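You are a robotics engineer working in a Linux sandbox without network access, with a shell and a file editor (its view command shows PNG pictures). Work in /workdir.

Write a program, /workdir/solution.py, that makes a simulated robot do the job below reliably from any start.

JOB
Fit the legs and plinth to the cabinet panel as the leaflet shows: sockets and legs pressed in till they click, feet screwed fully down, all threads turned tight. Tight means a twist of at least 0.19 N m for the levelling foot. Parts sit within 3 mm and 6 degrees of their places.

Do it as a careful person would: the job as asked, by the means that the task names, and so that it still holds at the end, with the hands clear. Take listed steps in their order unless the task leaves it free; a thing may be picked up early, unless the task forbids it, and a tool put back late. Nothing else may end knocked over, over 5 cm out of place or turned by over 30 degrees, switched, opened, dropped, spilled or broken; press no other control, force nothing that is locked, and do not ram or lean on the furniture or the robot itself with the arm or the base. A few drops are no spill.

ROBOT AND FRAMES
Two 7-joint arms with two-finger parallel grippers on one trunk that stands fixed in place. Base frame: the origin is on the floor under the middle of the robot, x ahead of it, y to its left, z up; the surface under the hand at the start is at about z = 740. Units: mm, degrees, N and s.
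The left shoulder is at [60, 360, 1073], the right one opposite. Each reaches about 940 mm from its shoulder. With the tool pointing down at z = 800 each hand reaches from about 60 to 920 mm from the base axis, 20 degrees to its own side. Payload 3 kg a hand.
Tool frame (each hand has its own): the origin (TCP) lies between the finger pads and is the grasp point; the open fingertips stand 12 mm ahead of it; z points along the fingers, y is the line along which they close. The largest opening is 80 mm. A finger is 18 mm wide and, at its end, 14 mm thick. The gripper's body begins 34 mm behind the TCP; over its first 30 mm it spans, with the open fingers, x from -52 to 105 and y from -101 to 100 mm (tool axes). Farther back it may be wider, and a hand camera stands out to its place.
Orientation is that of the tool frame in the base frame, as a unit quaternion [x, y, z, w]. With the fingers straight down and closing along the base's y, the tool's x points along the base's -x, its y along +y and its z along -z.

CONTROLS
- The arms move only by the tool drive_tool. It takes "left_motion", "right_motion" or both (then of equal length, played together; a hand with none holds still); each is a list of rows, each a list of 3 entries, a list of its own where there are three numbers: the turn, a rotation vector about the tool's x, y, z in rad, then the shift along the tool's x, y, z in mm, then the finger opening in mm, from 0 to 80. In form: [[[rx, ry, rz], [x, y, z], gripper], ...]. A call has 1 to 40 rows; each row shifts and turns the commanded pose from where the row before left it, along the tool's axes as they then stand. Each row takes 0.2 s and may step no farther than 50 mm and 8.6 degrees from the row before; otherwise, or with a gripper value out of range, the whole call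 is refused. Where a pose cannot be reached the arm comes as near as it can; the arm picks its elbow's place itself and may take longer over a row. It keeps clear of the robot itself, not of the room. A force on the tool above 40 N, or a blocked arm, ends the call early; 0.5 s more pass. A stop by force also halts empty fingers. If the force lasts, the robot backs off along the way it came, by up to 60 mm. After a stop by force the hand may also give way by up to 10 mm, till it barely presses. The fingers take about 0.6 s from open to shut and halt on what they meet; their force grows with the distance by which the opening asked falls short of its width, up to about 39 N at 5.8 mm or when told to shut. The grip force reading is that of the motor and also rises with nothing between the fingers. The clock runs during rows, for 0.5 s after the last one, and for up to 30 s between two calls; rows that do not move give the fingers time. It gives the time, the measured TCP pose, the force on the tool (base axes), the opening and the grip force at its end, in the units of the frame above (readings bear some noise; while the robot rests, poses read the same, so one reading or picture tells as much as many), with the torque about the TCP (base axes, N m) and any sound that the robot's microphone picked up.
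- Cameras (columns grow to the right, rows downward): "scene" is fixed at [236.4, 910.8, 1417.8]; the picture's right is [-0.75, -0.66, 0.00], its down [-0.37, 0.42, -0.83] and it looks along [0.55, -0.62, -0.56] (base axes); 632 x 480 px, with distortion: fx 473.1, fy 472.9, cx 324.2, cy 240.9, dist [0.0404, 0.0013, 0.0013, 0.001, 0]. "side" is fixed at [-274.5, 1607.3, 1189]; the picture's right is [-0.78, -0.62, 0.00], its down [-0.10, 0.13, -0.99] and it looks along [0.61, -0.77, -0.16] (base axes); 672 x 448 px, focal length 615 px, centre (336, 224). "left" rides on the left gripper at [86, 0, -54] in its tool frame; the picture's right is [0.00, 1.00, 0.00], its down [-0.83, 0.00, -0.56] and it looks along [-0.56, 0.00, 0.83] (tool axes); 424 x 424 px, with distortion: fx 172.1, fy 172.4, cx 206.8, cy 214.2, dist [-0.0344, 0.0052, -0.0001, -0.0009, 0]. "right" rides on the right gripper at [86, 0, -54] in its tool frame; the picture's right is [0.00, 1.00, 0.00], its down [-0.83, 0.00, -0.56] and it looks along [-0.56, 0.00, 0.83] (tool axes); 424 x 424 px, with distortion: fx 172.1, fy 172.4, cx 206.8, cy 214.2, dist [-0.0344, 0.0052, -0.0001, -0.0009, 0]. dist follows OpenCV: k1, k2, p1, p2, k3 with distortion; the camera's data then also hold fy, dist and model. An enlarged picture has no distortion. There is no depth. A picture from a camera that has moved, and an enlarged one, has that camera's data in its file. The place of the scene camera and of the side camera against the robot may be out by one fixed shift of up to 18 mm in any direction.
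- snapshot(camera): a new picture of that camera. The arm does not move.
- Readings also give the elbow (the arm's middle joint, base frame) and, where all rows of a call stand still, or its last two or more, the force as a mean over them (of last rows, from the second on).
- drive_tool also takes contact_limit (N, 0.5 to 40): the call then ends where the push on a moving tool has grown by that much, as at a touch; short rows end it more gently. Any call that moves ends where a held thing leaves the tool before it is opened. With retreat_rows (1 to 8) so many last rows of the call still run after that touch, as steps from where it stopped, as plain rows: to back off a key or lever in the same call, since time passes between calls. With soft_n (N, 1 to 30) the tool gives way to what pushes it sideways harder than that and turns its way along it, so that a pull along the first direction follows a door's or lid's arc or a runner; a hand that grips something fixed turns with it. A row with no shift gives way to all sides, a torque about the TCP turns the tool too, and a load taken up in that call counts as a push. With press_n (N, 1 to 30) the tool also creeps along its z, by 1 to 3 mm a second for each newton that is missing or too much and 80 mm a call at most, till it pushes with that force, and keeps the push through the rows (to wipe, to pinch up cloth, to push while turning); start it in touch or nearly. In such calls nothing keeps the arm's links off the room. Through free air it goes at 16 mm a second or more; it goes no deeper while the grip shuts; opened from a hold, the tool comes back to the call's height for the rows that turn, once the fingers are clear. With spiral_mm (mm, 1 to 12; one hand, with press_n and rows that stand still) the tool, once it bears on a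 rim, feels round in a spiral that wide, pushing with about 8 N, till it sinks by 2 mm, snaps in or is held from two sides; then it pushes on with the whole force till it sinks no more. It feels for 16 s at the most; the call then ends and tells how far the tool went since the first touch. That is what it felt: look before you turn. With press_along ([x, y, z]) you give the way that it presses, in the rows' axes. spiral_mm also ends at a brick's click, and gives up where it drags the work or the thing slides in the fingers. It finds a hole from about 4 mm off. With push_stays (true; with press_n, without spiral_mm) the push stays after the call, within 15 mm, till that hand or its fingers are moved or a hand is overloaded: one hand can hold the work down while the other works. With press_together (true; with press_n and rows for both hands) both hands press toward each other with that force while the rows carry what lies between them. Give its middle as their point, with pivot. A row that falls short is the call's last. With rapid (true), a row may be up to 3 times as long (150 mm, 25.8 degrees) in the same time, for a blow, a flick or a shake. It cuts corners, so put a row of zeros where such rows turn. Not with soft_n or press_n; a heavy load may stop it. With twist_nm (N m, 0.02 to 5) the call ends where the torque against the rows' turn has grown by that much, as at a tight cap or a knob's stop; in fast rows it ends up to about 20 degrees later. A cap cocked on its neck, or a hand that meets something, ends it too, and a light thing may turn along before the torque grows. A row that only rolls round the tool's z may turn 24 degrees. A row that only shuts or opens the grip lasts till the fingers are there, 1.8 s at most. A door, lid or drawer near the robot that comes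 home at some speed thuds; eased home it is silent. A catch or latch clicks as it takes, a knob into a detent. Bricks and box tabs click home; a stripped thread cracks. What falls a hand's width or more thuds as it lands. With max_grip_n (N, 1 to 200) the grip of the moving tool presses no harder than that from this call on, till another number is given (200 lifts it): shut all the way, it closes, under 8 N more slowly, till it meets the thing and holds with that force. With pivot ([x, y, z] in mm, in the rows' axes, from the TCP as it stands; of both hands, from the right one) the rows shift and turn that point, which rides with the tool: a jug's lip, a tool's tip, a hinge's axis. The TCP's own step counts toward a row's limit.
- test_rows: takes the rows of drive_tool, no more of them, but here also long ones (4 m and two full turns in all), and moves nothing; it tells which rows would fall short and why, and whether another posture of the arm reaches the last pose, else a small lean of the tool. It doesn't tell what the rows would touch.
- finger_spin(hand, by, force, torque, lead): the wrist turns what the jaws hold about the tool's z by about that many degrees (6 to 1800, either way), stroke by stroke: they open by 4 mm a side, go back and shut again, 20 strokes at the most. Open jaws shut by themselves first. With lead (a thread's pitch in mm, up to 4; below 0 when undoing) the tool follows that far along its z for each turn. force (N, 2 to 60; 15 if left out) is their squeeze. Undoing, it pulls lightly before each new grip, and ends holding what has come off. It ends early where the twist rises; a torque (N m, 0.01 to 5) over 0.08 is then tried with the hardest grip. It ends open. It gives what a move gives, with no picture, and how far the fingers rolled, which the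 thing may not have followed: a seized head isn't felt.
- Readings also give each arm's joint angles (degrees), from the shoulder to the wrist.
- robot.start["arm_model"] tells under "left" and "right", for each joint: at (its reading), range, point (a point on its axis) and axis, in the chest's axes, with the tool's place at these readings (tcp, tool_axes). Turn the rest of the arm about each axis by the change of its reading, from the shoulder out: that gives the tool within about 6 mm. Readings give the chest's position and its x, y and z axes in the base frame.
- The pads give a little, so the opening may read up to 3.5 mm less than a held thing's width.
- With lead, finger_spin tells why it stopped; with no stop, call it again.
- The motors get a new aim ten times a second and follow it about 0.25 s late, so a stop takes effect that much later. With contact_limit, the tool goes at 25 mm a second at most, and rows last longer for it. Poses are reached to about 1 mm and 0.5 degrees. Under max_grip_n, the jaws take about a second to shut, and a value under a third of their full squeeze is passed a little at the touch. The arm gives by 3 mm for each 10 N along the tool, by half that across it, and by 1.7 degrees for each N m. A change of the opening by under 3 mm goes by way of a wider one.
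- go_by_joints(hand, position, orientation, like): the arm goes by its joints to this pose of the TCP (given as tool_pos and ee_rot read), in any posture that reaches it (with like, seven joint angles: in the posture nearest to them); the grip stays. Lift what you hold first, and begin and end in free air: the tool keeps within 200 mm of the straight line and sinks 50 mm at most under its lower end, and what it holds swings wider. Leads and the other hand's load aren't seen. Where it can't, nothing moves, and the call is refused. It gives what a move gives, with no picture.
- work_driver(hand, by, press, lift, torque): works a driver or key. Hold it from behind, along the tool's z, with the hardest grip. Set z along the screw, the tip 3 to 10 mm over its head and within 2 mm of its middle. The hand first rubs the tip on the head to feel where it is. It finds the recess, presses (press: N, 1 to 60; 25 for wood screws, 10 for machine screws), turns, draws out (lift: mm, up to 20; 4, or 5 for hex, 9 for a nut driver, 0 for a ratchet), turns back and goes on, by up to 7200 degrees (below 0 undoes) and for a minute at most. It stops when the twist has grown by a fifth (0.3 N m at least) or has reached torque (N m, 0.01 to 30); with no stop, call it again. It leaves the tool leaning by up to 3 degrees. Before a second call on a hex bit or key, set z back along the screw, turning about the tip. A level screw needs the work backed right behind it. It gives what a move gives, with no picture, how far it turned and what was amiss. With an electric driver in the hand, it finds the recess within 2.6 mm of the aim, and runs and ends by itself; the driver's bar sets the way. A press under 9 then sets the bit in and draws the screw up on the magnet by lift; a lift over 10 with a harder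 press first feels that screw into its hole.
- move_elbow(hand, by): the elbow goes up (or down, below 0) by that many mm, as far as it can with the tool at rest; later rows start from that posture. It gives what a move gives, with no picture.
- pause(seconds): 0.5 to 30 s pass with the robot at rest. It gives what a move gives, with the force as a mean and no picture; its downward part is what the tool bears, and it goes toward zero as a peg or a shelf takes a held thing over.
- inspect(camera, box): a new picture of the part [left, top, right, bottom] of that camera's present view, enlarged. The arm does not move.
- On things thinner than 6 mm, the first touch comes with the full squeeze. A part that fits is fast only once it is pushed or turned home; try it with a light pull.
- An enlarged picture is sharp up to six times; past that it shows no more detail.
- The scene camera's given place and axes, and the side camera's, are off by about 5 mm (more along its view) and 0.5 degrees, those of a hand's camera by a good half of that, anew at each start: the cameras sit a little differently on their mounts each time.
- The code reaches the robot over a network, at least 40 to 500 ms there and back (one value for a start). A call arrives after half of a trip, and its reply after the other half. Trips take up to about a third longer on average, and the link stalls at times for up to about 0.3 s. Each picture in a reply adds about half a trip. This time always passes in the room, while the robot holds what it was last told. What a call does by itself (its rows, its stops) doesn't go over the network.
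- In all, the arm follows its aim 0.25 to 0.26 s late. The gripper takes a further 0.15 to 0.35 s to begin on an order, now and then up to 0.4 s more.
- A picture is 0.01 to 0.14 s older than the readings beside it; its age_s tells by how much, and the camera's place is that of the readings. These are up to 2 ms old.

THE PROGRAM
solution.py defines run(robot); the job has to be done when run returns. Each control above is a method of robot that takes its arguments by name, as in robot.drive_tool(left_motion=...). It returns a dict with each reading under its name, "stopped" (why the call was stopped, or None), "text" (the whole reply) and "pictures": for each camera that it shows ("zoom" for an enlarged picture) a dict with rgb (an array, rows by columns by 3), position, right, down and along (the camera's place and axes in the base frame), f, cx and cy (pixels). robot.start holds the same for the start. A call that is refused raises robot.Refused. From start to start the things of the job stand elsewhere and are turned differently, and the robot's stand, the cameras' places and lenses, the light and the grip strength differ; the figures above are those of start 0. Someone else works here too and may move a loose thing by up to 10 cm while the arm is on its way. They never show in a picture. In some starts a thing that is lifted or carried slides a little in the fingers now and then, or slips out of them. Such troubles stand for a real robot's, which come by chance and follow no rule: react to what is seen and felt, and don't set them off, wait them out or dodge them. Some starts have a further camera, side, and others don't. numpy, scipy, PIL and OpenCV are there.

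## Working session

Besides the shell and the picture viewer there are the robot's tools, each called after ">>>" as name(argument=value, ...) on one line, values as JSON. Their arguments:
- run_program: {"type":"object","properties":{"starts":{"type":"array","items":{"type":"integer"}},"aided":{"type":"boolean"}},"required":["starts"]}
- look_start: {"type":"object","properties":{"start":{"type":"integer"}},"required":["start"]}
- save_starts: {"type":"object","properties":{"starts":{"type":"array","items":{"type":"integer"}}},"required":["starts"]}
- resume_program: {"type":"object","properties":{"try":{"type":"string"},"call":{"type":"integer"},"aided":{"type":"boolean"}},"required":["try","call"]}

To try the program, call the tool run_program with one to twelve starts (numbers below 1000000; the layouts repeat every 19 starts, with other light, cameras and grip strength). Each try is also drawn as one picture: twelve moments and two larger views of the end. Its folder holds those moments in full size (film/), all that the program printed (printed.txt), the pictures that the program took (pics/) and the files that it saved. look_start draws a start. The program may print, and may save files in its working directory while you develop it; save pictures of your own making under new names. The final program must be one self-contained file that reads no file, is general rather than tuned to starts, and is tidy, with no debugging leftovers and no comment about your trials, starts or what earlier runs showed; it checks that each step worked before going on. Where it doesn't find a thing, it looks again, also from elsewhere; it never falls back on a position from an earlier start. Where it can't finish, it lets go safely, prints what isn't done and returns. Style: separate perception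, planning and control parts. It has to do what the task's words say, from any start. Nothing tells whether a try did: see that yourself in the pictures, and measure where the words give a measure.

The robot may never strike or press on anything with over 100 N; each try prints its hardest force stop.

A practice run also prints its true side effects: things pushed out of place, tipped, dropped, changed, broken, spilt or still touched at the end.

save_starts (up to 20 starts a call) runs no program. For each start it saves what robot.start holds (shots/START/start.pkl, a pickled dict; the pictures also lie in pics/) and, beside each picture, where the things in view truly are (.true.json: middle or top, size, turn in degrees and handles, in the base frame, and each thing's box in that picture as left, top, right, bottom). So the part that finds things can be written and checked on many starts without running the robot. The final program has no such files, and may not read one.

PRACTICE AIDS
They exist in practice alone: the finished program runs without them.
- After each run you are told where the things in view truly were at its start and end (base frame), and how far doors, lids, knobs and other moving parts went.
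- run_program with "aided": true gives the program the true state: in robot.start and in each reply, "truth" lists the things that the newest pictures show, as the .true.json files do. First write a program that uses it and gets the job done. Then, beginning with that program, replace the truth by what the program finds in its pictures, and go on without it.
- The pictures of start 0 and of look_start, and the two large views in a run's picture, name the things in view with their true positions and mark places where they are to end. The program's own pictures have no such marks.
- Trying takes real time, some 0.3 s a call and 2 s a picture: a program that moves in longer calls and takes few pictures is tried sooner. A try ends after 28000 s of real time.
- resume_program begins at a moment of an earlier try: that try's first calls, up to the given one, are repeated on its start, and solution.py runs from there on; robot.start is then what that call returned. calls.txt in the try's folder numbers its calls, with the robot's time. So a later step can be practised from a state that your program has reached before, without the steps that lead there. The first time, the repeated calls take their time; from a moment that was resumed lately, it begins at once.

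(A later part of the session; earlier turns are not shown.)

>>> run_program(starts=[0,103,111,107,113,9,118,119,120,121,122,123], aided=true)

```text
start 0: the program ran to its end; ended at 1410 s after 531 calls; force stops 0; side effects: none; picture: runs/026_start0/film.png
truly, at the start (base frame, mm): cabinet bottom panel middle [765.0, 187.0, 749.0], turned -80.0 degrees; plinth clip middle [579.0, -23.0, 749.0], turned -91.0 degrees; plinth clip middle [586.0, -149.0, 749.0], turned -93.0 degrees; cabinet plinth middle [732.0, -207.0, 816.0], turned -90.0 degrees; leg socket middle [611.0, 430.0, 767.0], turned -90.0 degrees; leg tube middle [613.0, 530.0, 806.0], turned -90.0 degrees; levelling foot middle [697.0, -37.0, 762.0], turned -77.0 degrees; leg socket middle [695.0, 430.0, 767.0], turned -90.0 degrees; leg tube middle [689.0, 530.0, 806.0], turned -90.0 degrees; levelling foot middle [711.0, -141.0, 762.0], turned -85.0 degrees; leg socket middle [779.0, 430.0, 767.0], turned -90.0 degrees; leg tube middle [765.0, 530.0, 806.0], turned -90.0 degrees; levelling foot middle [842.0, -39.0, 762.0], turned -101.0 degrees; leg socket middle [863.0, 430.0, 767.0], turned -90.0 degrees; leg tube middle [841.0, 530.0, 806.0], turned -90.0 degrees; levelling foot middle [821.0, -125.0, 762.0], turned -77.0 degrees
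truly, at the end (base frame, mm): cabinet bottom panel middle [688.0, 194.0, 749.0], turned -180.0 degrees; plinth clip middle [793.0, 125.0, 797.0], turned -89.0 degrees; plinth clip middle [584.0, 124.0, 797.0], turned -90.0 degrees; cabinet plinth middle [689.0, 92.0, 828.0], turned -90.0 degrees; leg socket middle [793.0, 132.0, 768.0], turned 0.0 degrees; leg tube middle [793.0, 132.0, 830.0], turned -90.0 degrees; levelling foot middle [793.0, 133.0, 886.0], turned -42.0 degrees; leg socket middle [793.0, 274.0, 768.0], turned -180.0 degrees; leg tube middle [794.0, 274.0, 830.0], turned -179.0 degrees; levelling foot middle [794.0, 273.0, 886.0], turned 9.0 degrees; leg socket middle [583.0, 273.0, 768.0], turned -180.0 degrees; leg tube middle [584.0, 132.0, 830.0], turned -90.0 degrees; levelling foot middle [584.0, 132.0, 886.0], turned -64.0 degrees; leg socket middle [584.0, 131.0, 768.0], turned -180.0 degrees; leg tube middle [583.0, 273.0, 830.0], turned -90.0 degrees; levelling foot middle [584.0, 274.0, 885.0], turned 20.0 degrees
leg 1: the leg slipped out of the fingers
All parts are fitted.

start 103: the program ran to its end; ended at 1183 s after 471 calls; force stops 0; side effects: none; picture: runs/026_start103/film.png
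truly, at the start (base frame, mm): cabinet bottom panel middle [810.0, 202.0, 749.0], turned -82.0 degrees; plinth clip middle [589.0, -8.0, 749.0], turned -90.0 degrees; plinth clip middle [575.0, -117.0, 749.0], turned -88.0 degrees; cabinet plinth middle [732.0, -207.0, 816.0], turned -90.0 degrees; leg socket middle [611.0, 430.0, 767.0], turned -90.0 degrees; leg tube middle [613.0, 530.0, 806.0], turned -90.0 degrees; levelling foot middle [611.0, 74.0, 762.0], turned -111.0 degrees; leg socket middle [695.0, 430.0, 767.0], turned -90.0 degrees; leg tube middle [689.0, 530.0, 806.0], turned -90.0 degrees; levelling foot middle [681.0, -134.0, 762.0], turned -103.0 degrees; leg socket middle [779.0, 430.0, 767.0], turned -90.0 degrees; leg tube middle [765.0, 530.0, 806.0], turned -90.0 degrees; levelling foot middle [800.0, -23.0, 762.0], turned -75.0 degrees; leg socket middle [863.0, 430.0, 767.0], turned -90.0 degrees; leg tube middle [841.0, 530.0, 806.0], turned -90.0 degrees; levelling foot middle [693.0, -38.0, 762.0], turned -87.0 degrees
truly, at the end (base frame, mm): cabinet bottom panel middle [689.0, 196.0, 749.0], turned 178.0 degrees; plinth clip middle [792.0, 123.0, 797.0], turned -92.0 degrees; plinth clip middle [582.0, 131.0, 797.0], turned -92.0 degrees; cabinet plinth middle [685.0, 95.0, 828.0], turned -92.0 degrees; leg socket middle [587.0, 280.0, 768.0], turned -2.0 degrees; leg tube middle [792.0, 131.0, 830.0], turned -92.0 degrees; levelling foot middle [793.0, 131.0, 886.0], turned -142.0 degrees; leg socket middle [797.0, 272.0, 768.0], turned 178.0 degrees; leg tube middle [797.0, 273.0, 830.0], turned -92.0 degrees; levelling foot middle [582.0, 138.0, 885.0], turned -39.0 degrees; leg socket middle [792.0, 131.0, 768.0], turned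 178.0 degrees; leg tube middle [582.0, 138.0, 830.0], turned -93.0 degrees; levelling foot middle [588.0, 280.0, 885.0], turned -36.0 degrees; leg socket middle [582.0, 138.0, 768.0], turned 178.0 degrees; leg tube middle [587.0, 280.0, 830.0], turned -92.0 degrees; levelling foot middle [797.0, 273.0, 886.0], turned -39.0 degrees
All parts are fitted.

start 111: the program ran to its end; ended at 1444 s after 527 calls; force stops 0; side effects: none; picture: runs/026_start111/film.png
truly, at the start (base frame, mm): cabinet bottom panel middle [741.0, 190.0, 749.0], turned -98.0 degrees; plinth clip middle [578.0, -42.0, 749.0], turned -87.0 degrees; plinth clip middle [599.0, -135.0, 749.0], turned -77.0 degrees; cabinet plinth middle [732.0, -207.0, 816.0], turned -90.0 degrees; leg socket middle [611.0, 430.0, 767.0], turned -90.0 degrees; leg tube middle [613.0, 530.0, 806.0], turned -90.0 degrees; levelling foot middle [706.0, -34.0, 762.0], turned -66.0 degrees; leg socket middle [695.0, 430.0, 767.0], turned -90.0 degrees; leg tube middle [689.0, 530.0, 806.0], turned -90.0 degrees; levelling foot middle [706.0, -124.0, 762.0], turned -72.0 degrees; leg socket middle [779.0, 430.0, 767.0], turned -90.0 degrees; leg tube middle [765.0, 530.0, 806.0], turned -90.0 degrees; levelling foot middle [871.0, -28.0, 762.0], turned -118.0 degrees; leg socket middle [863.0, 430.0, 767.0], turned -90.0 degrees; leg tube middle [841.0, 530.0, 806.0], turned -90.0 degrees; levelling foot middle [862.0, -135.0, 762.0], turned -96.0 degrees
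truly, at the end (base frame, mm): cabinet bottom panel middle [697.0, 192.0, 749.0], turned 177.0 degrees; plinth clip middle [799.0, 118.0, 797.0], turned -93.0 degrees; plinth clip middle [588.0, 128.0, 797.0], turned -92.0 degrees; cabinet plinth middle [693.0, 91.0, 828.0], turned -93.0 degrees; leg socket middle [589.0, 136.0, 768.0], turned -3.0 degrees; leg tube middle [799.0, 125.0, 830.0], turned -92.0 degrees; levelling foot middle [799.0, 126.0, 885.0], turned -17.0 degrees; leg socket middle [806.0, 267.0, 768.0], turned 177.0 degrees; leg tube middle [807.0, 268.0, 830.0], turned -92.0 degrees; levelling foot middle [807.0, 268.0, 886.0], turned -17.0 degrees; leg socket middle [596.0, 277.0, 768.0], turned 177.0 degrees; leg tube middle [589.0, 136.0, 830.0], turned -93.0 degrees; levelling foot middle [596.0, 277.0, 885.0], turned -69.0 degrees; leg socket middle [799.0, 125.0, 768.0], turned 177.0 degrees; leg tube middle [596.0, 277.0, 830.0], turned -93.0 degrees; levelling foot middle [588.0, 136.0, 885.0], turned -52.0 degrees
foot 2: the foot is not where it was expected
All parts are fitted.

start 107: the program ran to its end; ended at 1586 s after 586 calls; force stops 1, the hardest at 40 N; side effects: none; picture: runs/026_start107/film.png
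truly, at the start (base frame, mm): cabinet bottom panel middle [795.0, 231.0, 749.0], turned -90.0 degrees; plinth clip middle [604.0, 92.0, 749.0], turned -90.0 degrees; plinth clip middle [606.0, -17.0, 749.0], turned -93.0 degrees; cabinet plinth middle [732.0, -207.0, 816.0], turned -90.0 degrees; leg socket middle [611.0, 430.0, 767.0], turned -90.0 degrees; leg tube middle [613.0, 530.0, 806.0], turned -90.0 degrees; levelling foot middle [705.0, -19.0, 762.0], turned -91.0 degrees; leg socket middle [695.0, 430.0, 767.0], turned -90.0 degrees; leg tube middle [689.0, 530.0, 806.0], turned -90.0 degrees; levelling foot middle [713.0, -123.0, 762.0], turned -111.0 degrees; leg socket middle [779.0, 430.0, 767.0], turned -90.0 degrees; leg tube middle [765.0, 530.0, 806.0], turned -90.0 degrees; levelling foot middle [842.0, 23.0, 762.0], turned -93.0 degrees; leg socket middle [863.0, 430.0, 767.0], turned -90.0 degrees; leg tube middle [841.0, 530.0, 806.0], turned -90.0 degrees; levelling foot middle [873.0, -63.0, 762.0], turned -86.0 degrees
truly, at the end (base frame, mm): cabinet bottom panel middle [692.0, 195.0, 749.0], turned 180.0 degrees; plinth clip middle [797.0, 125.0, 797.0], turned -90.0 degrees; plinth clip middle [587.0, 126.0, 797.0], turned -90.0 degrees; cabinet plinth middle [691.0, 94.0, 828.0], turned -90.0 degrees; leg socket middle [588.0, 275.0, 768.0], turned 0.0 degrees; leg tube middle [587.0, 133.0, 830.0], turned -90.0 degrees; levelling foot middle [797.0, 133.0, 885.0], turned -56.0 degrees; leg socket middle [798.0, 274.0, 768.0], turned 180.0 degrees; leg tube middle [797.0, 133.0, 830.0], turned -90.0 degrees; levelling foot middle [587.0, 134.0, 885.0], turned -45.0 degrees; leg socket middle [797.0, 132.0, 768.0], turned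 180.0 degrees; leg tube middle [798.0, 274.0, 830.0], turned -91.0 degrees; levelling foot middle [798.0, 274.0, 886.0], turned -146.0 degrees; leg socket middle [587.0, 133.0, 768.0], turned 180.0 degrees; leg tube middle [588.0, 275.0, 830.0], turned -89.0 degrees; levelling foot middle [588.0, 275.0, 885.0], turned -50.0 degrees
leg 3: the leg slipped out of the fingers
the plinth: the plinth did not slide onto the clips
All parts are fitted.

start 113: the program ran to its end; ended at 1329 s after 518 calls; force stops 0; side effects: none; picture: runs/026_start113/film.png
truly, at the start (base frame, mm): cabinet bottom panel middle [748.0, 188.0, 749.0], turned -81.0 degrees; plinth clip middle [619.0, -47.0, 749.0], turned -96.0 degrees; plinth clip middle [579.0, -147.0, 749.0], turned -98.0 degrees; cabinet plinth middle [732.0, -207.0, 816.0], turned -90.0 degrees; leg socket middle [611.0, 430.0, 767.0], turned -90.0 degrees; leg tube middle [613.0, 530.0, 806.0], turned -90.0 degrees; levelling foot middle [708.0, -34.0, 762.0], turned -72.0 degrees; leg socket middle [695.0, 430.0, 767.0], turned -90.0 degrees; leg tube middle [689.0, 530.0, 806.0], turned -90.0 degrees; levelling foot middle [690.0, -122.0, 762.0], turned -99.0 degrees; leg socket middle [779.0, 430.0, 767.0], turned -90.0 degrees; leg tube middle [765.0, 530.0, 806.0], turned -90.0 degrees; levelling foot middle [823.0, -27.0, 762.0], turned -86.0 degrees; leg socket middle [863.0, 430.0, 767.0], turned -90.0 degrees; leg tube middle [841.0, 530.0, 806.0], turned -90.0 degrees; levelling foot middle [789.0, -122.0, 762.0], turned -66.0 degrees
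truly, at the end (base frame, mm): cabinet bottom panel middle [689.0, 193.0, 749.0], turned 179.0 degrees; plinth clip middle [793.0, 121.0, 797.0], turned -91.0 degrees; plinth clip middle [583.0, 125.0, 797.0], turned -91.0 degrees; cabinet plinth middle [688.0, 91.0, 828.0], turned -91.0 degrees; leg socket middle [793.0, 129.0, 768.0], turned -1.0 degrees; leg tube middle [793.0, 129.0, 830.0], turned -91.0 degrees; levelling foot middle [793.0, 129.0, 885.0], turned -76.0 degrees; leg socket middle [796.0, 271.0, 768.0], turned 179.0 degrees; leg tube middle [796.0, 270.0, 830.0], turned -91.0 degrees; levelling foot middle [796.0, 270.0, 886.0], turned -63.0 degrees; leg socket middle [586.0, 275.0, 768.0], turned 179.0 degrees; leg tube middle [583.0, 132.0, 830.0], turned -91.0 degrees; levelling foot middle [583.0, 132.0, 886.0], turned -50.0 degrees; leg socket middle [583.0, 133.0, 768.0], turned 179.0 degrees; leg tube middle [586.0, 275.0, 830.0], turned -91.0 degrees; levelling foot middle [587.0, 275.0, 886.0], turned 0.0 degrees
foot 3: the foot is not where it was expected
All parts are fitted.

start 9: the program ran to its end; ended at 1510 s after 575 calls; force stops 0; side effects: none; picture: runs/026_start9/film.png
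truly, at the start (base frame, mm): cabinet bottom panel middle [717.0, 208.0, 749.0], turned -101.0 degrees; plinth clip middle [634.0, -14.0, 749.0], turned -93.0 degrees; plinth clip middle [616.0, -117.0, 749.0], turned -91.0 degrees; cabinet plinth middle [732.0, -207.0, 816.0], turned -90.0 degrees; leg socket middle [611.0, 430.0, 767.0], turned -90.0 degrees; leg tube middle [613.0, 530.0, 806.0], turned -90.0 degrees; levelling foot middle [718.0, -20.0, 762.0], turned -92.0 degrees; leg socket middle [695.0, 430.0, 767.0], turned -90.0 degrees; leg tube middle [689.0, 530.0, 806.0], turned -90.0 degrees; levelling foot middle [696.0, -131.0, 762.0], turned -105.0 degrees; leg socket middle [779.0, 430.0, 767.0], turned -90.0 degrees; leg tube middle [765.0, 530.0, 806.0], turned -90.0 degrees; levelling foot middle [792.0, -14.0, 762.0], turned -84.0 degrees; leg socket middle [863.0, 430.0, 767.0], turned -90.0 degrees; leg tube middle [841.0, 530.0, 806.0], turned -90.0 degrees; levelling foot middle [887.0, -17.0, 762.0], turned -94.0 degrees
truly, at the end (base frame, mm): cabinet bottom panel middle [694.0, 192.0, 749.0], turned 177.0 degrees; plinth clip middle [796.0, 117.0, 797.0], turned -90.0 degrees; plinth clip middle [586.0, 127.0, 797.0], turned -89.0 degrees; cabinet plinth middle [692.0, 90.0, 828.0], turned -93.0 degrees; leg socket middle [586.0, 135.0, 768.0], turned -3.0 degrees; leg tube middle [796.0, 125.0, 830.0], turned -93.0 degrees; levelling foot middle [796.0, 125.0, 885.0], turned -59.0 degrees; leg socket middle [803.0, 267.0, 768.0], turned 177.0 degrees; leg tube middle [803.0, 267.0, 830.0], turned -93.0 degrees; levelling foot middle [586.0, 135.0, 886.0], turned -36.0 degrees; leg socket middle [593.0, 277.0, 768.0], turned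 177.0 degrees; leg tube middle [586.0, 135.0, 830.0], turned -93.0 degrees; levelling foot middle [804.0, 267.0, 886.0], turned -36.0 degrees; leg socket middle [796.0, 125.0, 768.0], turned 177.0 degrees; leg tube middle [593.0, 277.0, 830.0], turned -93.0 degrees; levelling foot middle [593.0, 277.0, 885.0], turned -60.0 degrees
socket 3: the socket slipped out of the fingers
foot 1: the foot is not where it was expected
foot 4: the foot slipped out of the fingers
All parts are fitted.

start 118: the program ran to its end; ended at 1098 s after 466 calls; force stops 0; side effects: unit leg2 on the floor; picture: runs/026_start118/film.png
truly, at the start (base frame, mm): cabinet bottom panel middle [738.0, 176.0, 749.0], turned -89.0 degrees; plinth clip middle [577.0, -4.0, 749.0], turned -87.0 degrees; plinth clip middle [610.0, -89.0, 749.0], turned -74.0 degrees; cabinet plinth middle [732.0, -207.0, 816.0], turned -90.0 degrees; leg socket middle [611.0, 430.0, 767.0], turned -90.0 degrees; leg tube middle [613.0, 530.0, 806.0], turned -90.0 degrees; levelling foot middle [685.0, -23.0, 762.0], turned -92.0 degrees; leg socket middle [695.0, 430.0, 767.0], turned -90.0 degrees; leg tube middle [689.0, 530.0, 806.0], turned -90.0 degrees; levelling foot middle [688.0, -98.0, 762.0], turned -79.0 degrees; leg socket middle [779.0, 430.0, 767.0], turned -90.0 degrees; leg tube middle [765.0, 530.0, 806.0], turned -90.0 degrees; levelling foot middle [770.0, -30.0, 762.0], turned -86.0 degrees; leg socket middle [863.0, 430.0, 767.0], turned -90.0 degrees; leg tube middle [841.0, 530.0, 806.0], turned -90.0 degrees; levelling foot middle [835.0, -146.0, 762.0], turned -70.0 degrees
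truly, at the end (base frame, mm): cabinet bottom panel middle [698.0, 202.0, 749.0], turned -177.0 degrees; plinth clip middle [577.0, -4.0, 749.0], turned -87.0 degrees; plinth clip middle [610.0, -89.0, 749.0], turned -74.0 degrees; cabinet plinth middle [732.0, -207.0, 816.0], turned -90.0 degrees; leg socket middle [589.0, 276.0, 768.0], turned 3.0 degrees; leg tube middle [807.0, 146.0, 830.0], turned -87.0 degrees; levelling foot middle [685.0, -23.0, 762.0], turned -92.0 degrees; leg socket middle [799.0, 288.0, 768.0], turned -177.0 degrees; leg tube middle [799.0, 288.0, 830.0], turned -87.0 degrees; levelling foot middle [688.0, -98.0, 762.0], turned -79.0 degrees; leg socket middle [807.0, 146.0, 768.0], turned -177.0 degrees; leg tube middle [393.0, -357.0, 16.0], turned 60.0 degrees; levelling foot middle [770.0, -30.0, 762.0], turned -86.0 degrees; leg socket middle [597.0, 134.0, 768.0], turned 3.0 degrees; leg tube middle [841.0, 530.0, 806.0], turned -90.0 degrees; levelling foot middle [835.0, -146.0, 762.0], turned -70.0 degrees
socket 4: the socket slipped out of the fingers
leg 4: the leg slipped out of the fingers
leg 4: the leg is not where it was expected
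leg 4: the leg slipped out of the fingers
leg 4: a leg is not in sight
leg 4: the right arm did not get through
leg 4: a leg is not in sight
Not done: leg 4, leg 2, clip 3, clip 4, foot 3, foot 1, foot 4, foot 2, the plinth

start 119: the program ran to its end; ended at 1107 s after 406 calls; force stops 0; side effects: none; picture: runs/026_start119/film.png
truly, at the start (base frame, mm): cabinet bottom panel middle [800.0, 189.0, 749.0], turned -96.0 degrees; plinth clip middle [585.0, -5.0, 749.0], turned -107.0 degrees; plinth clip middle [595.0, -138.0, 749.0], turned -62.0 degrees; cabinet plinth middle [732.0, -207.0, 816.0], turned -90.0 degrees; leg socket middle [611.0, 430.0, 767.0], turned -90.0 degrees; leg tube middle [613.0, 530.0, 806.0], turned -90.0 degrees; levelling foot middle [603.0, 105.0, 762.0], turned -70.0 degrees; leg socket middle [695.0, 430.0, 767.0], turned -90.0 degrees; leg tube middle [689.0, 530.0, 806.0], turned -90.0 degrees; levelling foot middle [720.0, -124.0, 762.0], turned -94.0 degrees; leg socket middle [779.0, 430.0, 767.0], turned -90.0 degrees; leg tube middle [765.0, 530.0, 806.0], turned -90.0 degrees; levelling foot middle [716.0, -26.0, 762.0], turned -95.0 degrees; leg socket middle [863.0, 430.0, 767.0], turned -90.0 degrees; leg tube middle [841.0, 530.0, 806.0], turned -90.0 degrees; levelling foot middle [904.0, -130.0, 762.0], turned -56.0 degrees
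truly, at the end (base frame, mm): cabinet bottom panel middle [691.0, 195.0, 749.0], turned 180.0 degrees; plinth clip middle [585.0, -5.0, 749.0], turned -107.0 degrees; plinth clip middle [595.0, -138.0, 749.0], turned -62.0 degrees; cabinet plinth middle [732.0, -207.0, 816.0], turned -90.0 degrees; leg socket middle [586.0, 275.0, 768.0], turned 0.0 degrees; leg tube middle [759.0, 331.0, 756.0], turned -90.0 degrees; levelling foot middle [630.0, 671.0, 762.0], turned -70.0 degrees; leg socket middle [797.0, 275.0, 768.0], turned 180.0 degrees; leg tube middle [746.0, 350.0, 782.0], turned -141.0 degrees; levelling foot middle [720.0, -124.0, 762.0], turned -94.0 degrees; leg socket middle [797.0, 133.0, 768.0], turned 180.0 degrees; leg tube middle [765.0, 530.0, 806.0], turned -90.0 degrees; levelling foot middle [716.0, -26.0, 762.0], turned -95.0 degrees; leg socket middle [587.0, 133.0, 767.0], turned 180.0 degrees; leg tube middle [841.0, 530.0, 806.0], turned -90.0 degrees; levelling foot middle [904.0, -130.0, 762.0], turned -56.0 degrees
leg 3: the leg slipped out of the fingers
leg 3: the leg slipped out of the fingers
leg 3: a leg is not in sight
leg 3: a leg is not in sight
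leg 3: a leg is not in sight
leg 3: a leg is not in sight
Not done: leg 3, leg 1, leg 4, leg 2, clip 3, clip 4, foot 3, foot 1, foot 4, foot 2, the plinth

start 120: the program ran to its end; ended at 1273 s after 474 calls; force stops 0; side effects: none; picture: runs/026_start120/film.png
truly, at the start (base frame, mm): cabinet bottom panel middle [805.0, 175.0, 749.0], turned -89.0 degrees; plinth clip middle [600.0, 77.0, 749.0], turned -128.0 degrees; plinth clip middle [598.0, -38.0, 749.0], turned -100.0 degrees; cabinet plinth middle [732.0, -207.0, 816.0], turned -90.0 degrees; leg socket middle [611.0, 430.0, 767.0], turned -90.0 degrees; leg tube middle [613.0, 530.0, 806.0], turned -90.0 degrees; levelling foot middle [697.0, -29.0, 762.0], turned -107.0 degrees; leg socket middle [695.0, 430.0, 767.0], turned -90.0 degrees; leg tube middle [689.0, 530.0, 806.0], turned -90.0 degrees; levelling foot middle [710.0, -126.0, 762.0], turned -91.0 degrees; leg socket middle [779.0, 430.0, 767.0], turned -90.0 degrees; leg tube middle [765.0, 530.0, 806.0], turned -90.0 degrees; levelling foot middle [780.0, -34.0, 762.0], turned -101.0 degrees; leg socket middle [863.0, 430.0, 767.0], turned -90.0 degrees; leg tube middle [841.0, 530.0, 806.0], turned -90.0 degrees; levelling foot middle [891.0, -44.0, 762.0], turned -71.0 degrees
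truly, at the end (base frame, mm): cabinet bottom panel middle [691.0, 198.0, 749.0], turned 179.0 degrees; plinth clip middle [795.0, 127.0, 797.0], turned -92.0 degrees; plinth clip middle [585.0, 131.0, 797.0], turned -93.0 degrees; cabinet plinth middle [688.0, 97.0, 828.0], turned -91.0 degrees; leg socket middle [587.0, 280.0, 768.0], turned -1.0 degrees; leg tube middle [795.0, 135.0, 830.0], turned -91.0 degrees; levelling foot middle [795.0, 135.0, 886.0], turned -72.0 degrees; leg socket middle [797.0, 276.0, 768.0], turned 179.0 degrees; leg tube middle [797.0, 276.0, 830.0], turned -91.0 degrees; levelling foot middle [797.0, 276.0, 885.0], turned -27.0 degrees; leg socket middle [795.0, 135.0, 768.0], turned 179.0 degrees; leg tube middle [585.0, 138.0, 830.0], turned -91.0 degrees; levelling foot middle [586.0, 138.0, 886.0], turned -65.0 degrees; leg socket middle [585.0, 138.0, 768.0], turned 179.0 degrees; leg tube middle [587.0, 280.0, 830.0], turned -91.0 degrees; levelling foot middle [587.0, 280.0, 886.0], turned -33.0 degrees
All parts are fitted.

start 121: the program ran to its end; ended at 1448 s after 564 calls; force stops 0; side effects: none; picture: runs/026_start121/film.png
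truly, at the start (base frame, mm): cabinet bottom panel middle [788.0, 216.0, 749.0], turned -100.0 degrees; plinth clip middle [619.0, -12.0, 749.0], turned -119.0 degrees; plinth clip middle [602.0, -142.0, 749.0], turned -104.0 degrees; cabinet plinth middle [732.0, -207.0, 816.0], turned -90.0 degrees; leg socket middle [611.0, 430.0, 767.0], turned -90.0 degrees; leg tube middle [613.0, 530.0, 806.0], turned -90.0 degrees; levelling foot middle [695.0, -40.0, 762.0], turned -90.0 degrees; leg socket middle [695.0, 430.0, 767.0], turned -90.0 degrees; leg tube middle [689.0, 530.0, 806.0], turned -90.0 degrees; levelling foot middle [680.0, -131.0, 762.0], turned -97.0 degrees; leg socket middle [779.0, 430.0, 767.0], turned -90.0 degrees; leg tube middle [765.0, 530.0, 806.0], turned -90.0 degrees; levelling foot middle [827.0, -29.0, 762.0], turned -85.0 degrees; leg socket middle [863.0, 430.0, 767.0], turned -90.0 degrees; leg tube middle [841.0, 530.0, 806.0], turned -90.0 degrees; levelling foot middle [841.0, -113.0, 762.0], turned -86.0 degrees
truly, at the end (base frame, mm): cabinet bottom panel middle [698.0, 204.0, 749.0], turned -177.0 degrees; plinth clip middle [808.0, 141.0, 797.0], turned -87.0 degrees; plinth clip middle [598.0, 130.0, 797.0], turned -87.0 degrees; cabinet plinth middle [704.0, 103.0, 828.0], turned -87.0 degrees; leg socket middle [589.0, 279.0, 768.0], turned 3.0 degrees; leg tube middle [808.0, 148.0, 830.0], turned -87.0 degrees; levelling foot middle [799.0, 292.0, 886.0], turned -48.0 degrees; leg socket middle [799.0, 290.0, 768.0], turned -177.0 degrees; leg tube middle [799.0, 291.0, 830.0], turned -88.0 degrees; levelling foot middle [808.0, 148.0, 886.0], turned -119.0 degrees; leg socket middle [807.0, 148.0, 768.0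], turned -177.0 degrees; leg tube middle [598.0, 137.0, 830.0], turned -87.0 degrees; levelling foot middle [598.0, 137.0, 886.0], turned -119.0 degrees; leg socket middle [597.0, 137.0, 768.0], turned -177.0 degrees; leg tube middle [589.0, 279.0, 830.0], turned -87.0 degrees; levelling foot middle [589.0, 278.0, 885.0], turned -15.0 degrees
foot 4: the foot slipped out of the fingers
foot 4: the foot slipped out of the fingers
All parts are fitted.

start 122: the program ran to its end; ended at 1865 s after 845 calls; force stops 0; side effects: none; picture: runs/026_start122/film.png
truly, at the start (base frame, mm): cabinet bottom panel middle [810.0, 202.0, 749.0], turned -82.0 degrees; plinth clip middle [589.0, -8.0, 749.0], turned -90.0 degrees; plinth clip middle [575.0, -117.0, 749.0], turned -88.0 degrees; cabinet plinth middle [732.0, -207.0, 816.0], turned -90.0 degrees; leg socket middle [611.0, 430.0, 767.0], turned -90.0 degrees; leg tube middle [613.0, 530.0, 806.0], turned -90.0 degrees; levelling foot middle [611.0, 74.0, 762.0], turned -111.0 degrees; leg socket middle [695.0, 430.0, 767.0], turned -90.0 degrees; leg tube middle [689.0, 530.0, 806.0], turned -90.0 degrees; levelling foot middle [681.0, -134.0, 762.0], turned -103.0 degrees; leg socket middle [779.0, 430.0, 767.0], turned -90.0 degrees; leg tube middle [765.0, 530.0, 806.0], turned -90.0 degrees; levelling foot middle [800.0, -23.0, 762.0], turned -75.0 degrees; leg socket middle [863.0, 430.0, 767.0], turned -90.0 degrees; leg tube middle [841.0, 530.0, 806.0], turned -90.0 degrees; levelling foot middle [693.0, -38.0, 762.0], turned -87.0 degrees
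truly, at the end (base frame, mm): cabinet bottom panel middle [691.0, 197.0, 749.0], turned 179.0 degrees; plinth clip middle [796.0, 126.0, 797.0], turned -88.0 degrees; plinth clip middle [586.0, 130.0, 797.0], turned -88.0 degrees; cabinet plinth middle [692.0, 96.0, 828.0], turned -91.0 degrees; leg socket middle [588.0, 280.0, 768.0], turned -1.0 degrees; leg tube middle [796.0, 133.0, 830.0], turned -91.0 degrees; levelling foot middle [796.0, 133.0, 885.0], turned -152.0 degrees; leg socket middle [798.0, 275.0, 768.0], turned 179.0 degrees; leg tube middle [585.0, 138.0, 830.0], turned -179.0 degrees; levelling foot middle [585.0, 138.0, 885.0], turned -38.0 degrees; leg socket middle [795.0, 133.0, 768.0], turned 179.0 degrees; leg tube middle [798.0, 275.0, 830.0], turned -90.0 degrees; levelling foot middle [588.0, 279.0, 885.0], turned -38.0 degrees; leg socket middle [585.0, 138.0, 768.0], turned 179.0 degrees; leg tube middle [588.0, 279.0, 830.0], turned -91.0 degrees; levelling foot middle [798.0, 275.0, 885.0], turned -37.0 degrees
leg 1: the leg did not go in
leg 1: the leg did not go in
leg 4: the leg did not go in
leg 4: the leg did not go in
leg 4: the leg did not go in
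leg 4: the leg did not go in
leg 4: the fingers did not close on the leg
foot 4: the right arm did not get through
the plinth: the right arm did not get through
the plinth: the right arm did not get through
All parts are fitted.

start 123: the program ran to its end; ended at 1592 s after 597 calls; force stops 1, the hardest at 40 N; side effects: none; picture: runs/026_start123/film.png
truly, at the start (base frame, mm): cabinet bottom panel middle [717.0, 208.0, 749.0], turned -101.0 degrees; plinth clip middle [634.0, -14.0, 749.0], turned -93.0 degrees; plinth clip middle [616.0, -117.0, 749.0], turned -91.0 degrees; cabinet plinth middle [732.0, -207.0, 816.0], turned -90.0 degrees; leg socket middle [611.0, 430.0, 767.0], turned -90.0 degrees; leg tube middle [613.0, 530.0, 806.0], turned -90.0 degrees; levelling foot middle [718.0, -20.0, 762.0], turned -92.0 degrees; leg socket middle [695.0, 430.0, 767.0], turned -90.0 degrees; leg tube middle [689.0, 530.0, 806.0], turned -90.0 degrees; levelling foot middle [696.0, -131.0, 762.0], turned -105.0 degrees; leg socket middle [779.0, 430.0, 767.0], turned -90.0 degrees; leg tube middle [765.0, 530.0, 806.0], turned -90.0 degrees; levelling foot middle [792.0, -14.0, 762.0], turned -84.0 degrees; leg socket middle [863.0, 430.0, 767.0], turned -90.0 degrees; leg tube middle [841.0, 530.0, 806.0], turned -90.0 degrees; levelling foot middle [887.0, -17.0, 762.0], turned -94.0 degrees
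truly, at the end (base frame, mm): cabinet bottom panel middle [695.0, 193.0, 749.0], turned 176.0 degrees; plinth clip middle [796.0, 116.0, 797.0], turned -94.0 degrees; plinth clip middle [586.0, 131.0, 797.0], turned -95.0 degrees; cabinet plinth middle [688.0, 91.0, 828.0], turned -94.0 degrees; leg socket middle [587.0, 138.0, 768.0], turned -4.0 degrees; leg tube middle [796.0, 125.0, 830.0], turned -93.0 degrees; levelling foot middle [796.0, 125.0, 885.0], turned -59.0 degrees; leg socket middle [805.0, 266.0, 768.0], turned 176.0 degrees; leg tube middle [805.0, 267.0, 830.0], turned -93.0 degrees; levelling foot middle [804.0, 267.0, 886.0], turned -25.0 degrees; leg socket middle [596.0, 280.0, 768.0], turned 176.0 degrees; leg tube middle [587.0, 138.0, 830.0], turned -94.0 degrees; levelling foot middle [587.0, 139.0, 886.0], turned -33.0 degrees; leg socket middle [797.0, 125.0, 768.0], turned 176.0 degrees; leg tube middle [595.0, 280.0, 830.0], turned -94.0 degrees; levelling foot middle [594.0, 280.0, 886.0], turned -44.0 degrees
finding the parts: a leg is not in sight
finding the parts: a leg is not in sight
finding the parts: a leg is not in sight
socket 2: the socket slipped out of the fingers
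All parts are fitted.
```

```bash
cd /workdir && cat > dev/ctx.sh <<'EOF'
#!/bin/bash
# ctx.sh RUN PATTERN before after [maxcount]
grep -m ${5:-9} -B$3 -A$4 -- "$2" /workdir/runs/$1/log.txt | cut -c1-${W:-170}
EOF
chmod +x dev/ctx.sh; grep -v '^ *[0-9]* [lr] n' runs/026_start118/log.txt | sed -n '/===== leg 4/,$p' | cut -c1-330 | grep -v 'stock\|locate panel' | sed 's/TRUTH.*\(tube\[[^ ]*\) .*\(tube\[[^ ]*\) .*\(tube\[[^ ]*\).*/TRUTH \1 \2 \3/' | head -50; dev/ctx.sh 026_start118 'leg slipped' 4 0;  dev/ctx.sh 026_start118 'did not get' 3 0; dev/ctx.sh 026_start122 'did not get' 2 0; grep UNWIND runs/026*/log.txt
```

```text
===== leg 4 call 260 clock 505.4 cpu 91
   PICK left leg [767. 530. 806.] final
 262   locate leg [766.05 530.44 867.32] d[-0.7   0.44  0.  ] yaw0.2 dang0.0 tilt0.0 q0.53 est-true [ 1.05  0.44 -0.18] yaw 0.2 truetilt 0
!!!!! leg 4: the leg slipped out of the fingers
   TRUTH tube[807,146,830]y-87t0 tube[799,288,830]y-87t0 tube[692,303,774]y3t90
   STRAYS leg [692. 325. 759.] [698. 265. 759.] [530. 229. 759.] [ 794. -500.  759.]
   TUMBLED leg [692.87 302.65 773.76] tilt 89.7 q 0.53 est-true [ 0.87 -0.35 -0.24] yaw -0.3 truetilt 90
   RELAY leg [693. 303. 774.] t90 ('L', 'y95 l25', 32, '->', [705.0, 609.0, 754.0], 'y95 l23', 92, 90) 14s
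   PICK left leg [693. 303. 774.] 
 295   locate leg [696.83 240.53 774.13] d[-0.96 -0.83  0.  ] yaw2.7 dang0.0 tilt89.7 q0.36 est-true [-0.09 -1.17 -0.24] yaw -0.3 truetilt 90
   TUMBLED leg [699.63 671.5  756.3 ] tilt 89.8 q 0.47 est-true [ 0.63 -0.5   0.3 ] yaw 0.1 truetilt 90
   RELAY leg [700. 672. 756.] t90 ('L', 'y-86 l40', 32, '->', [630.0, 670.0, 862.0], 'y-86 l50', 0, 0) 4s
   PICK left leg [700. 672. 756.] 
 315   locate leg [704.15 607.19 756.48] d[ 0.19 -2.96  0.  ] yaw-175.9 dang0.0 tilt89.8 q0.28 est-true [ 0.82 -3.46  0.3 ] yaw 0.1 truetilt 90
!!!!! leg 4: the leg is not where it was expected
   TRUTH tube[807,146,830]y-87t0 tube[799,288,830]y-87t0 tube[699,672,756]y4t90
   STRAYS leg [698. 685. 759.] [917. 898. 759.] [788. 889. 759.] [698. 625. 759.]
   TUMBLED leg [699.49 671.58 756.17] tilt 89.8 q 0.47 est-true [ 0.49 -0.42  0.17] yaw 0.1 truetilt 90
   RELAY leg [699. 672. 756.] t90 ('L', 'y-86 l35', 32, '->', [630.0, 670.0, 862.0], 'y-86 l55', 0, 0) 4s
   PICK left leg [699. 672. 756.] 
 341   locate leg [704.87 609.25 756.33] d[ 1.01 -0.99  0.  ] yaw-175.9 dang0.0 tilt89.8 q0.37 est-true [ 1.5  -1.41  0.17] yaw 0.1 truetilt 90
   PICK left leg [630. 671. 801.] final
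 355   locate leg [630.47 671.99 862.32] d[0.42 0.83 0.  ] yaw-164.9 dang0.0 tilt0.0 q0.61 est-true [ 0.47 -0.01 -1.18] yaw -1.9 truetilt 0
!!!!! leg 4: the leg slipped out of the fingers
   TRUTH tube[807,146,830]y-87t0 tube[799,288,830]y-87t0 tube[393,-357,16]y60t90
   STRAYS leg [773. 898. 759.] [713. 898. 759.] [647. 898. 759.] [587. 898. 759.]
   TUMBLED leg [746.5  981.89 805.23] tilt 63.8 q -0.11 est-true [-94.5  451.89  -0.77] yaw -27.4 truetilt 0
   TUMBLED leg [698.26 984.81 818.6 ] tilt 126.7 q -0.07 est-true [-142.74  454.81   12.6 ] yaw -29.7 truetilt 0
   TUMBLED leg [664.72 959.22 818.7 ] tilt 120.5 q -0.03 est-true [-176.28  429.22   12.7 ] yaw -44.9 truetilt 0
   TUMBLED leg [616.71 957.74 820.14] tilt 49.3 q -0.06 est-true [-224.29  427.74   14.14] yaw -4.6 truetilt 0
!!!!! leg 4: a leg is not in sight
   TRUTH tube[807,146,830]y-87t0 tube[799,288,830]y-87t0 tube[393,-357,16]y60t90
!!!!! leg 4: the right arm did not get through
   TRUTH tube[807,146,830]y-87t0 tube[799,288,830]y-87t0 tube[393,-357,16]y60t90
   STRAYS leg [935. 883. 759.] [791. 892. 759.] [ 842. -500.  759.] [851. 889. 759.]
   TUMBLED leg [860.65 918.19 767.45] tilt 112.4 q -0.65 est-true [ 19.65 388.19 -38.55] yaw 2.9 truetilt 0
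   TUMBLED leg [759.98 975.98 800.91] tilt 59.0 q -0.11 est-true [-81.02 445.98  -5.09] yaw 23.8 truetilt 0
   TUMBLED leg [ 770.42 -570.33  777.1 ] tilt 126.8 q -0.87 est-true [ -36.58 -716.33  -52.9 ] yaw -39.4 truetilt 0
   TUMBLED leg [830.82 940.7  787.49] tilt 121.9 q -0.27 est-true [-10.18 410.7  -18.51] yaw -42.4 truetilt 0
!!!!! leg 4: a leg is not in sight
!!!!! Not done: leg 4, leg 2, clip 3, clip 4, foot 3, foot 1, foot 4, foot 2, the plinth
END call 466 clock 1097.8 cpu 333
 265 l n7 [766.  530.4 851.3] y0 l0.0 e[-0.1 -0.4 -0.4] a0.1 F[-0.5  0.7 -0.2] w44.6 j[-22,47,11,-10] 6 
 266 l n2 [766.  530.4 851.3] y0 l0.0 e[-0.  -0.2  1.8] a0.3 F[-0.2  0.1  2.1] w21.5 j[-22,47,11,-10] 
 267 l n3 [766.  530.4 871.3] y0 l0.0 e[-0.3 -1.1  0.1] a0.1 F[-0.3  0.3 -0.1] w21.5 j[-22,45,11,-10] 
 268 l n19 [598.9 133.7 968.9] y3 l0.1 e[ 45.  108.2 -84. ] a1.2 F[-0.9 -1.1  1.6] w0.0 j[-5,24,17,-10] row 14 (left hand): the held thing left the tool
!!!!! leg 4: the leg slipped out of the fingers
--
 358 l n7 [630.5 672.  846.3] y15 l0.0 e[ 0.   0.8 -0.1] a0.4 F[ 0.3 -0.1 -0.4] w44.1 j[-31,34,3,-3] 6 
 359 l n2 [630.5 672.  846.3] y15 l0.0 e[0.  1.2 1.6] a0.4 F[-0.2  0.4  2.4] w21.6 j[-31,34,3,-3] 
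 360 l n3 [630.5 672.  866.3] y15 l0.0 e[ 0.6  0.3 -0.2] a0.4 F[ 0.9 -0.5  0.1] w21.6 j[-31,32,3,-3] 
 361 l n27 [598.1 133.7 969.2] y3 l0.2 e[ 21.7 329.9 -86.6] a7.1 F[ 0.4 -0.7  0.4] w0.0 j[-18,20,7,-4] row 10 (left hand): the held thing left the tool
!!!!! leg 4: the leg slipped out of the fingers
 416 r n13 [680. -90. 990.] y-40 l0.0 e[ 1.   0.1 10.1] a0.2 F[1.  0.5 0.2] w80.0 j[21,26,3,-1] 
 418 r n4 [ 760. -190.  990.] y-40 l0.0 e[0.9 0.1 7.5] a0.3 F[0.6 0.1 0.3] w80.0 j[13,35,0,0] 
 420 r n4 [ 640. -200.  990.] y-40 l0.0 e[ 0.2 -0.5 10.2] a0.5 F[ 0.7 -0.9 -0.4] w80.0 j[14,13,1,0] 
!!!!! leg 4: the right arm did not get through
 688   locate foot [ 681.5  -135.47  784.21] d[ 0.34 -1.97  0.  ] yaw0.0 dang0.0 tilt0.0 q0.54 est-true [ 0.5  -1.47  0.21] yaw 13.0 truetilt 0
 689 r n3 [ 673.9 -114.6  818.3] y-70 l29.0 e[-6.4  7.3  1.8] a0.3 F[-1.   0.5  0.6] w73.8 j[42,43,-15,-24] 
!!!!! foot 4: the right arm did not get through
--
 783 r n3 [ 734.  -210.5  888.8] y0 l0.0 e[0.1 0.7 2. ] a0.5 F[-1.4  0.9  1.3] w11.6 j[34,39,-25,20] 
 784 r n67 [692.   57.9 912.6] y-1 l0.2 e[  36.1 -230.9  -11.8] a2.3 F[ 0.  -2.7 -0.7] w12.6 j[37,39,-25,18] 10 row 14 (right hand): CONTACT
!!!!! the plinth: the right arm did not get through
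--
 796 l n18 [ 600.  700. 1040.] y-0 l0.0 e[-2.6 -6.7 -0.5] a0.4 F[-0.1 -1.2  0.1] w0.1 j[14,24,-52,22] 
 798 r n134 [691.3  58.  912.6] y-1 l0.2 e[  -3.2 -358.3  -24.6] a1.6 F[-0.1 -0.3 -0.2] w11.5 j[30,30,-26,18] 10 row 11 (right hand): CONTACT
!!!!! the plinth: the right arm did not get through
runs/026_start121/log.txt:   UNWIND left [  95.2  -31.5 -116.8   98.8  -30.1   68.9  -13.4] [-31.2  17.1  -1.1 100.3   0.4  62.7 -32.6] [ 599.7  700.6 1040.6]
runs/026_start123/log.txt:   UNWIND right [ 129.8  -23.9 -134.6   99.   -18.4   65.     0.5] [ -6.2  17.5  -5.2  99.8   1.6  62.5 -12. ] [ 690.4 -480.3 1040.5]
```

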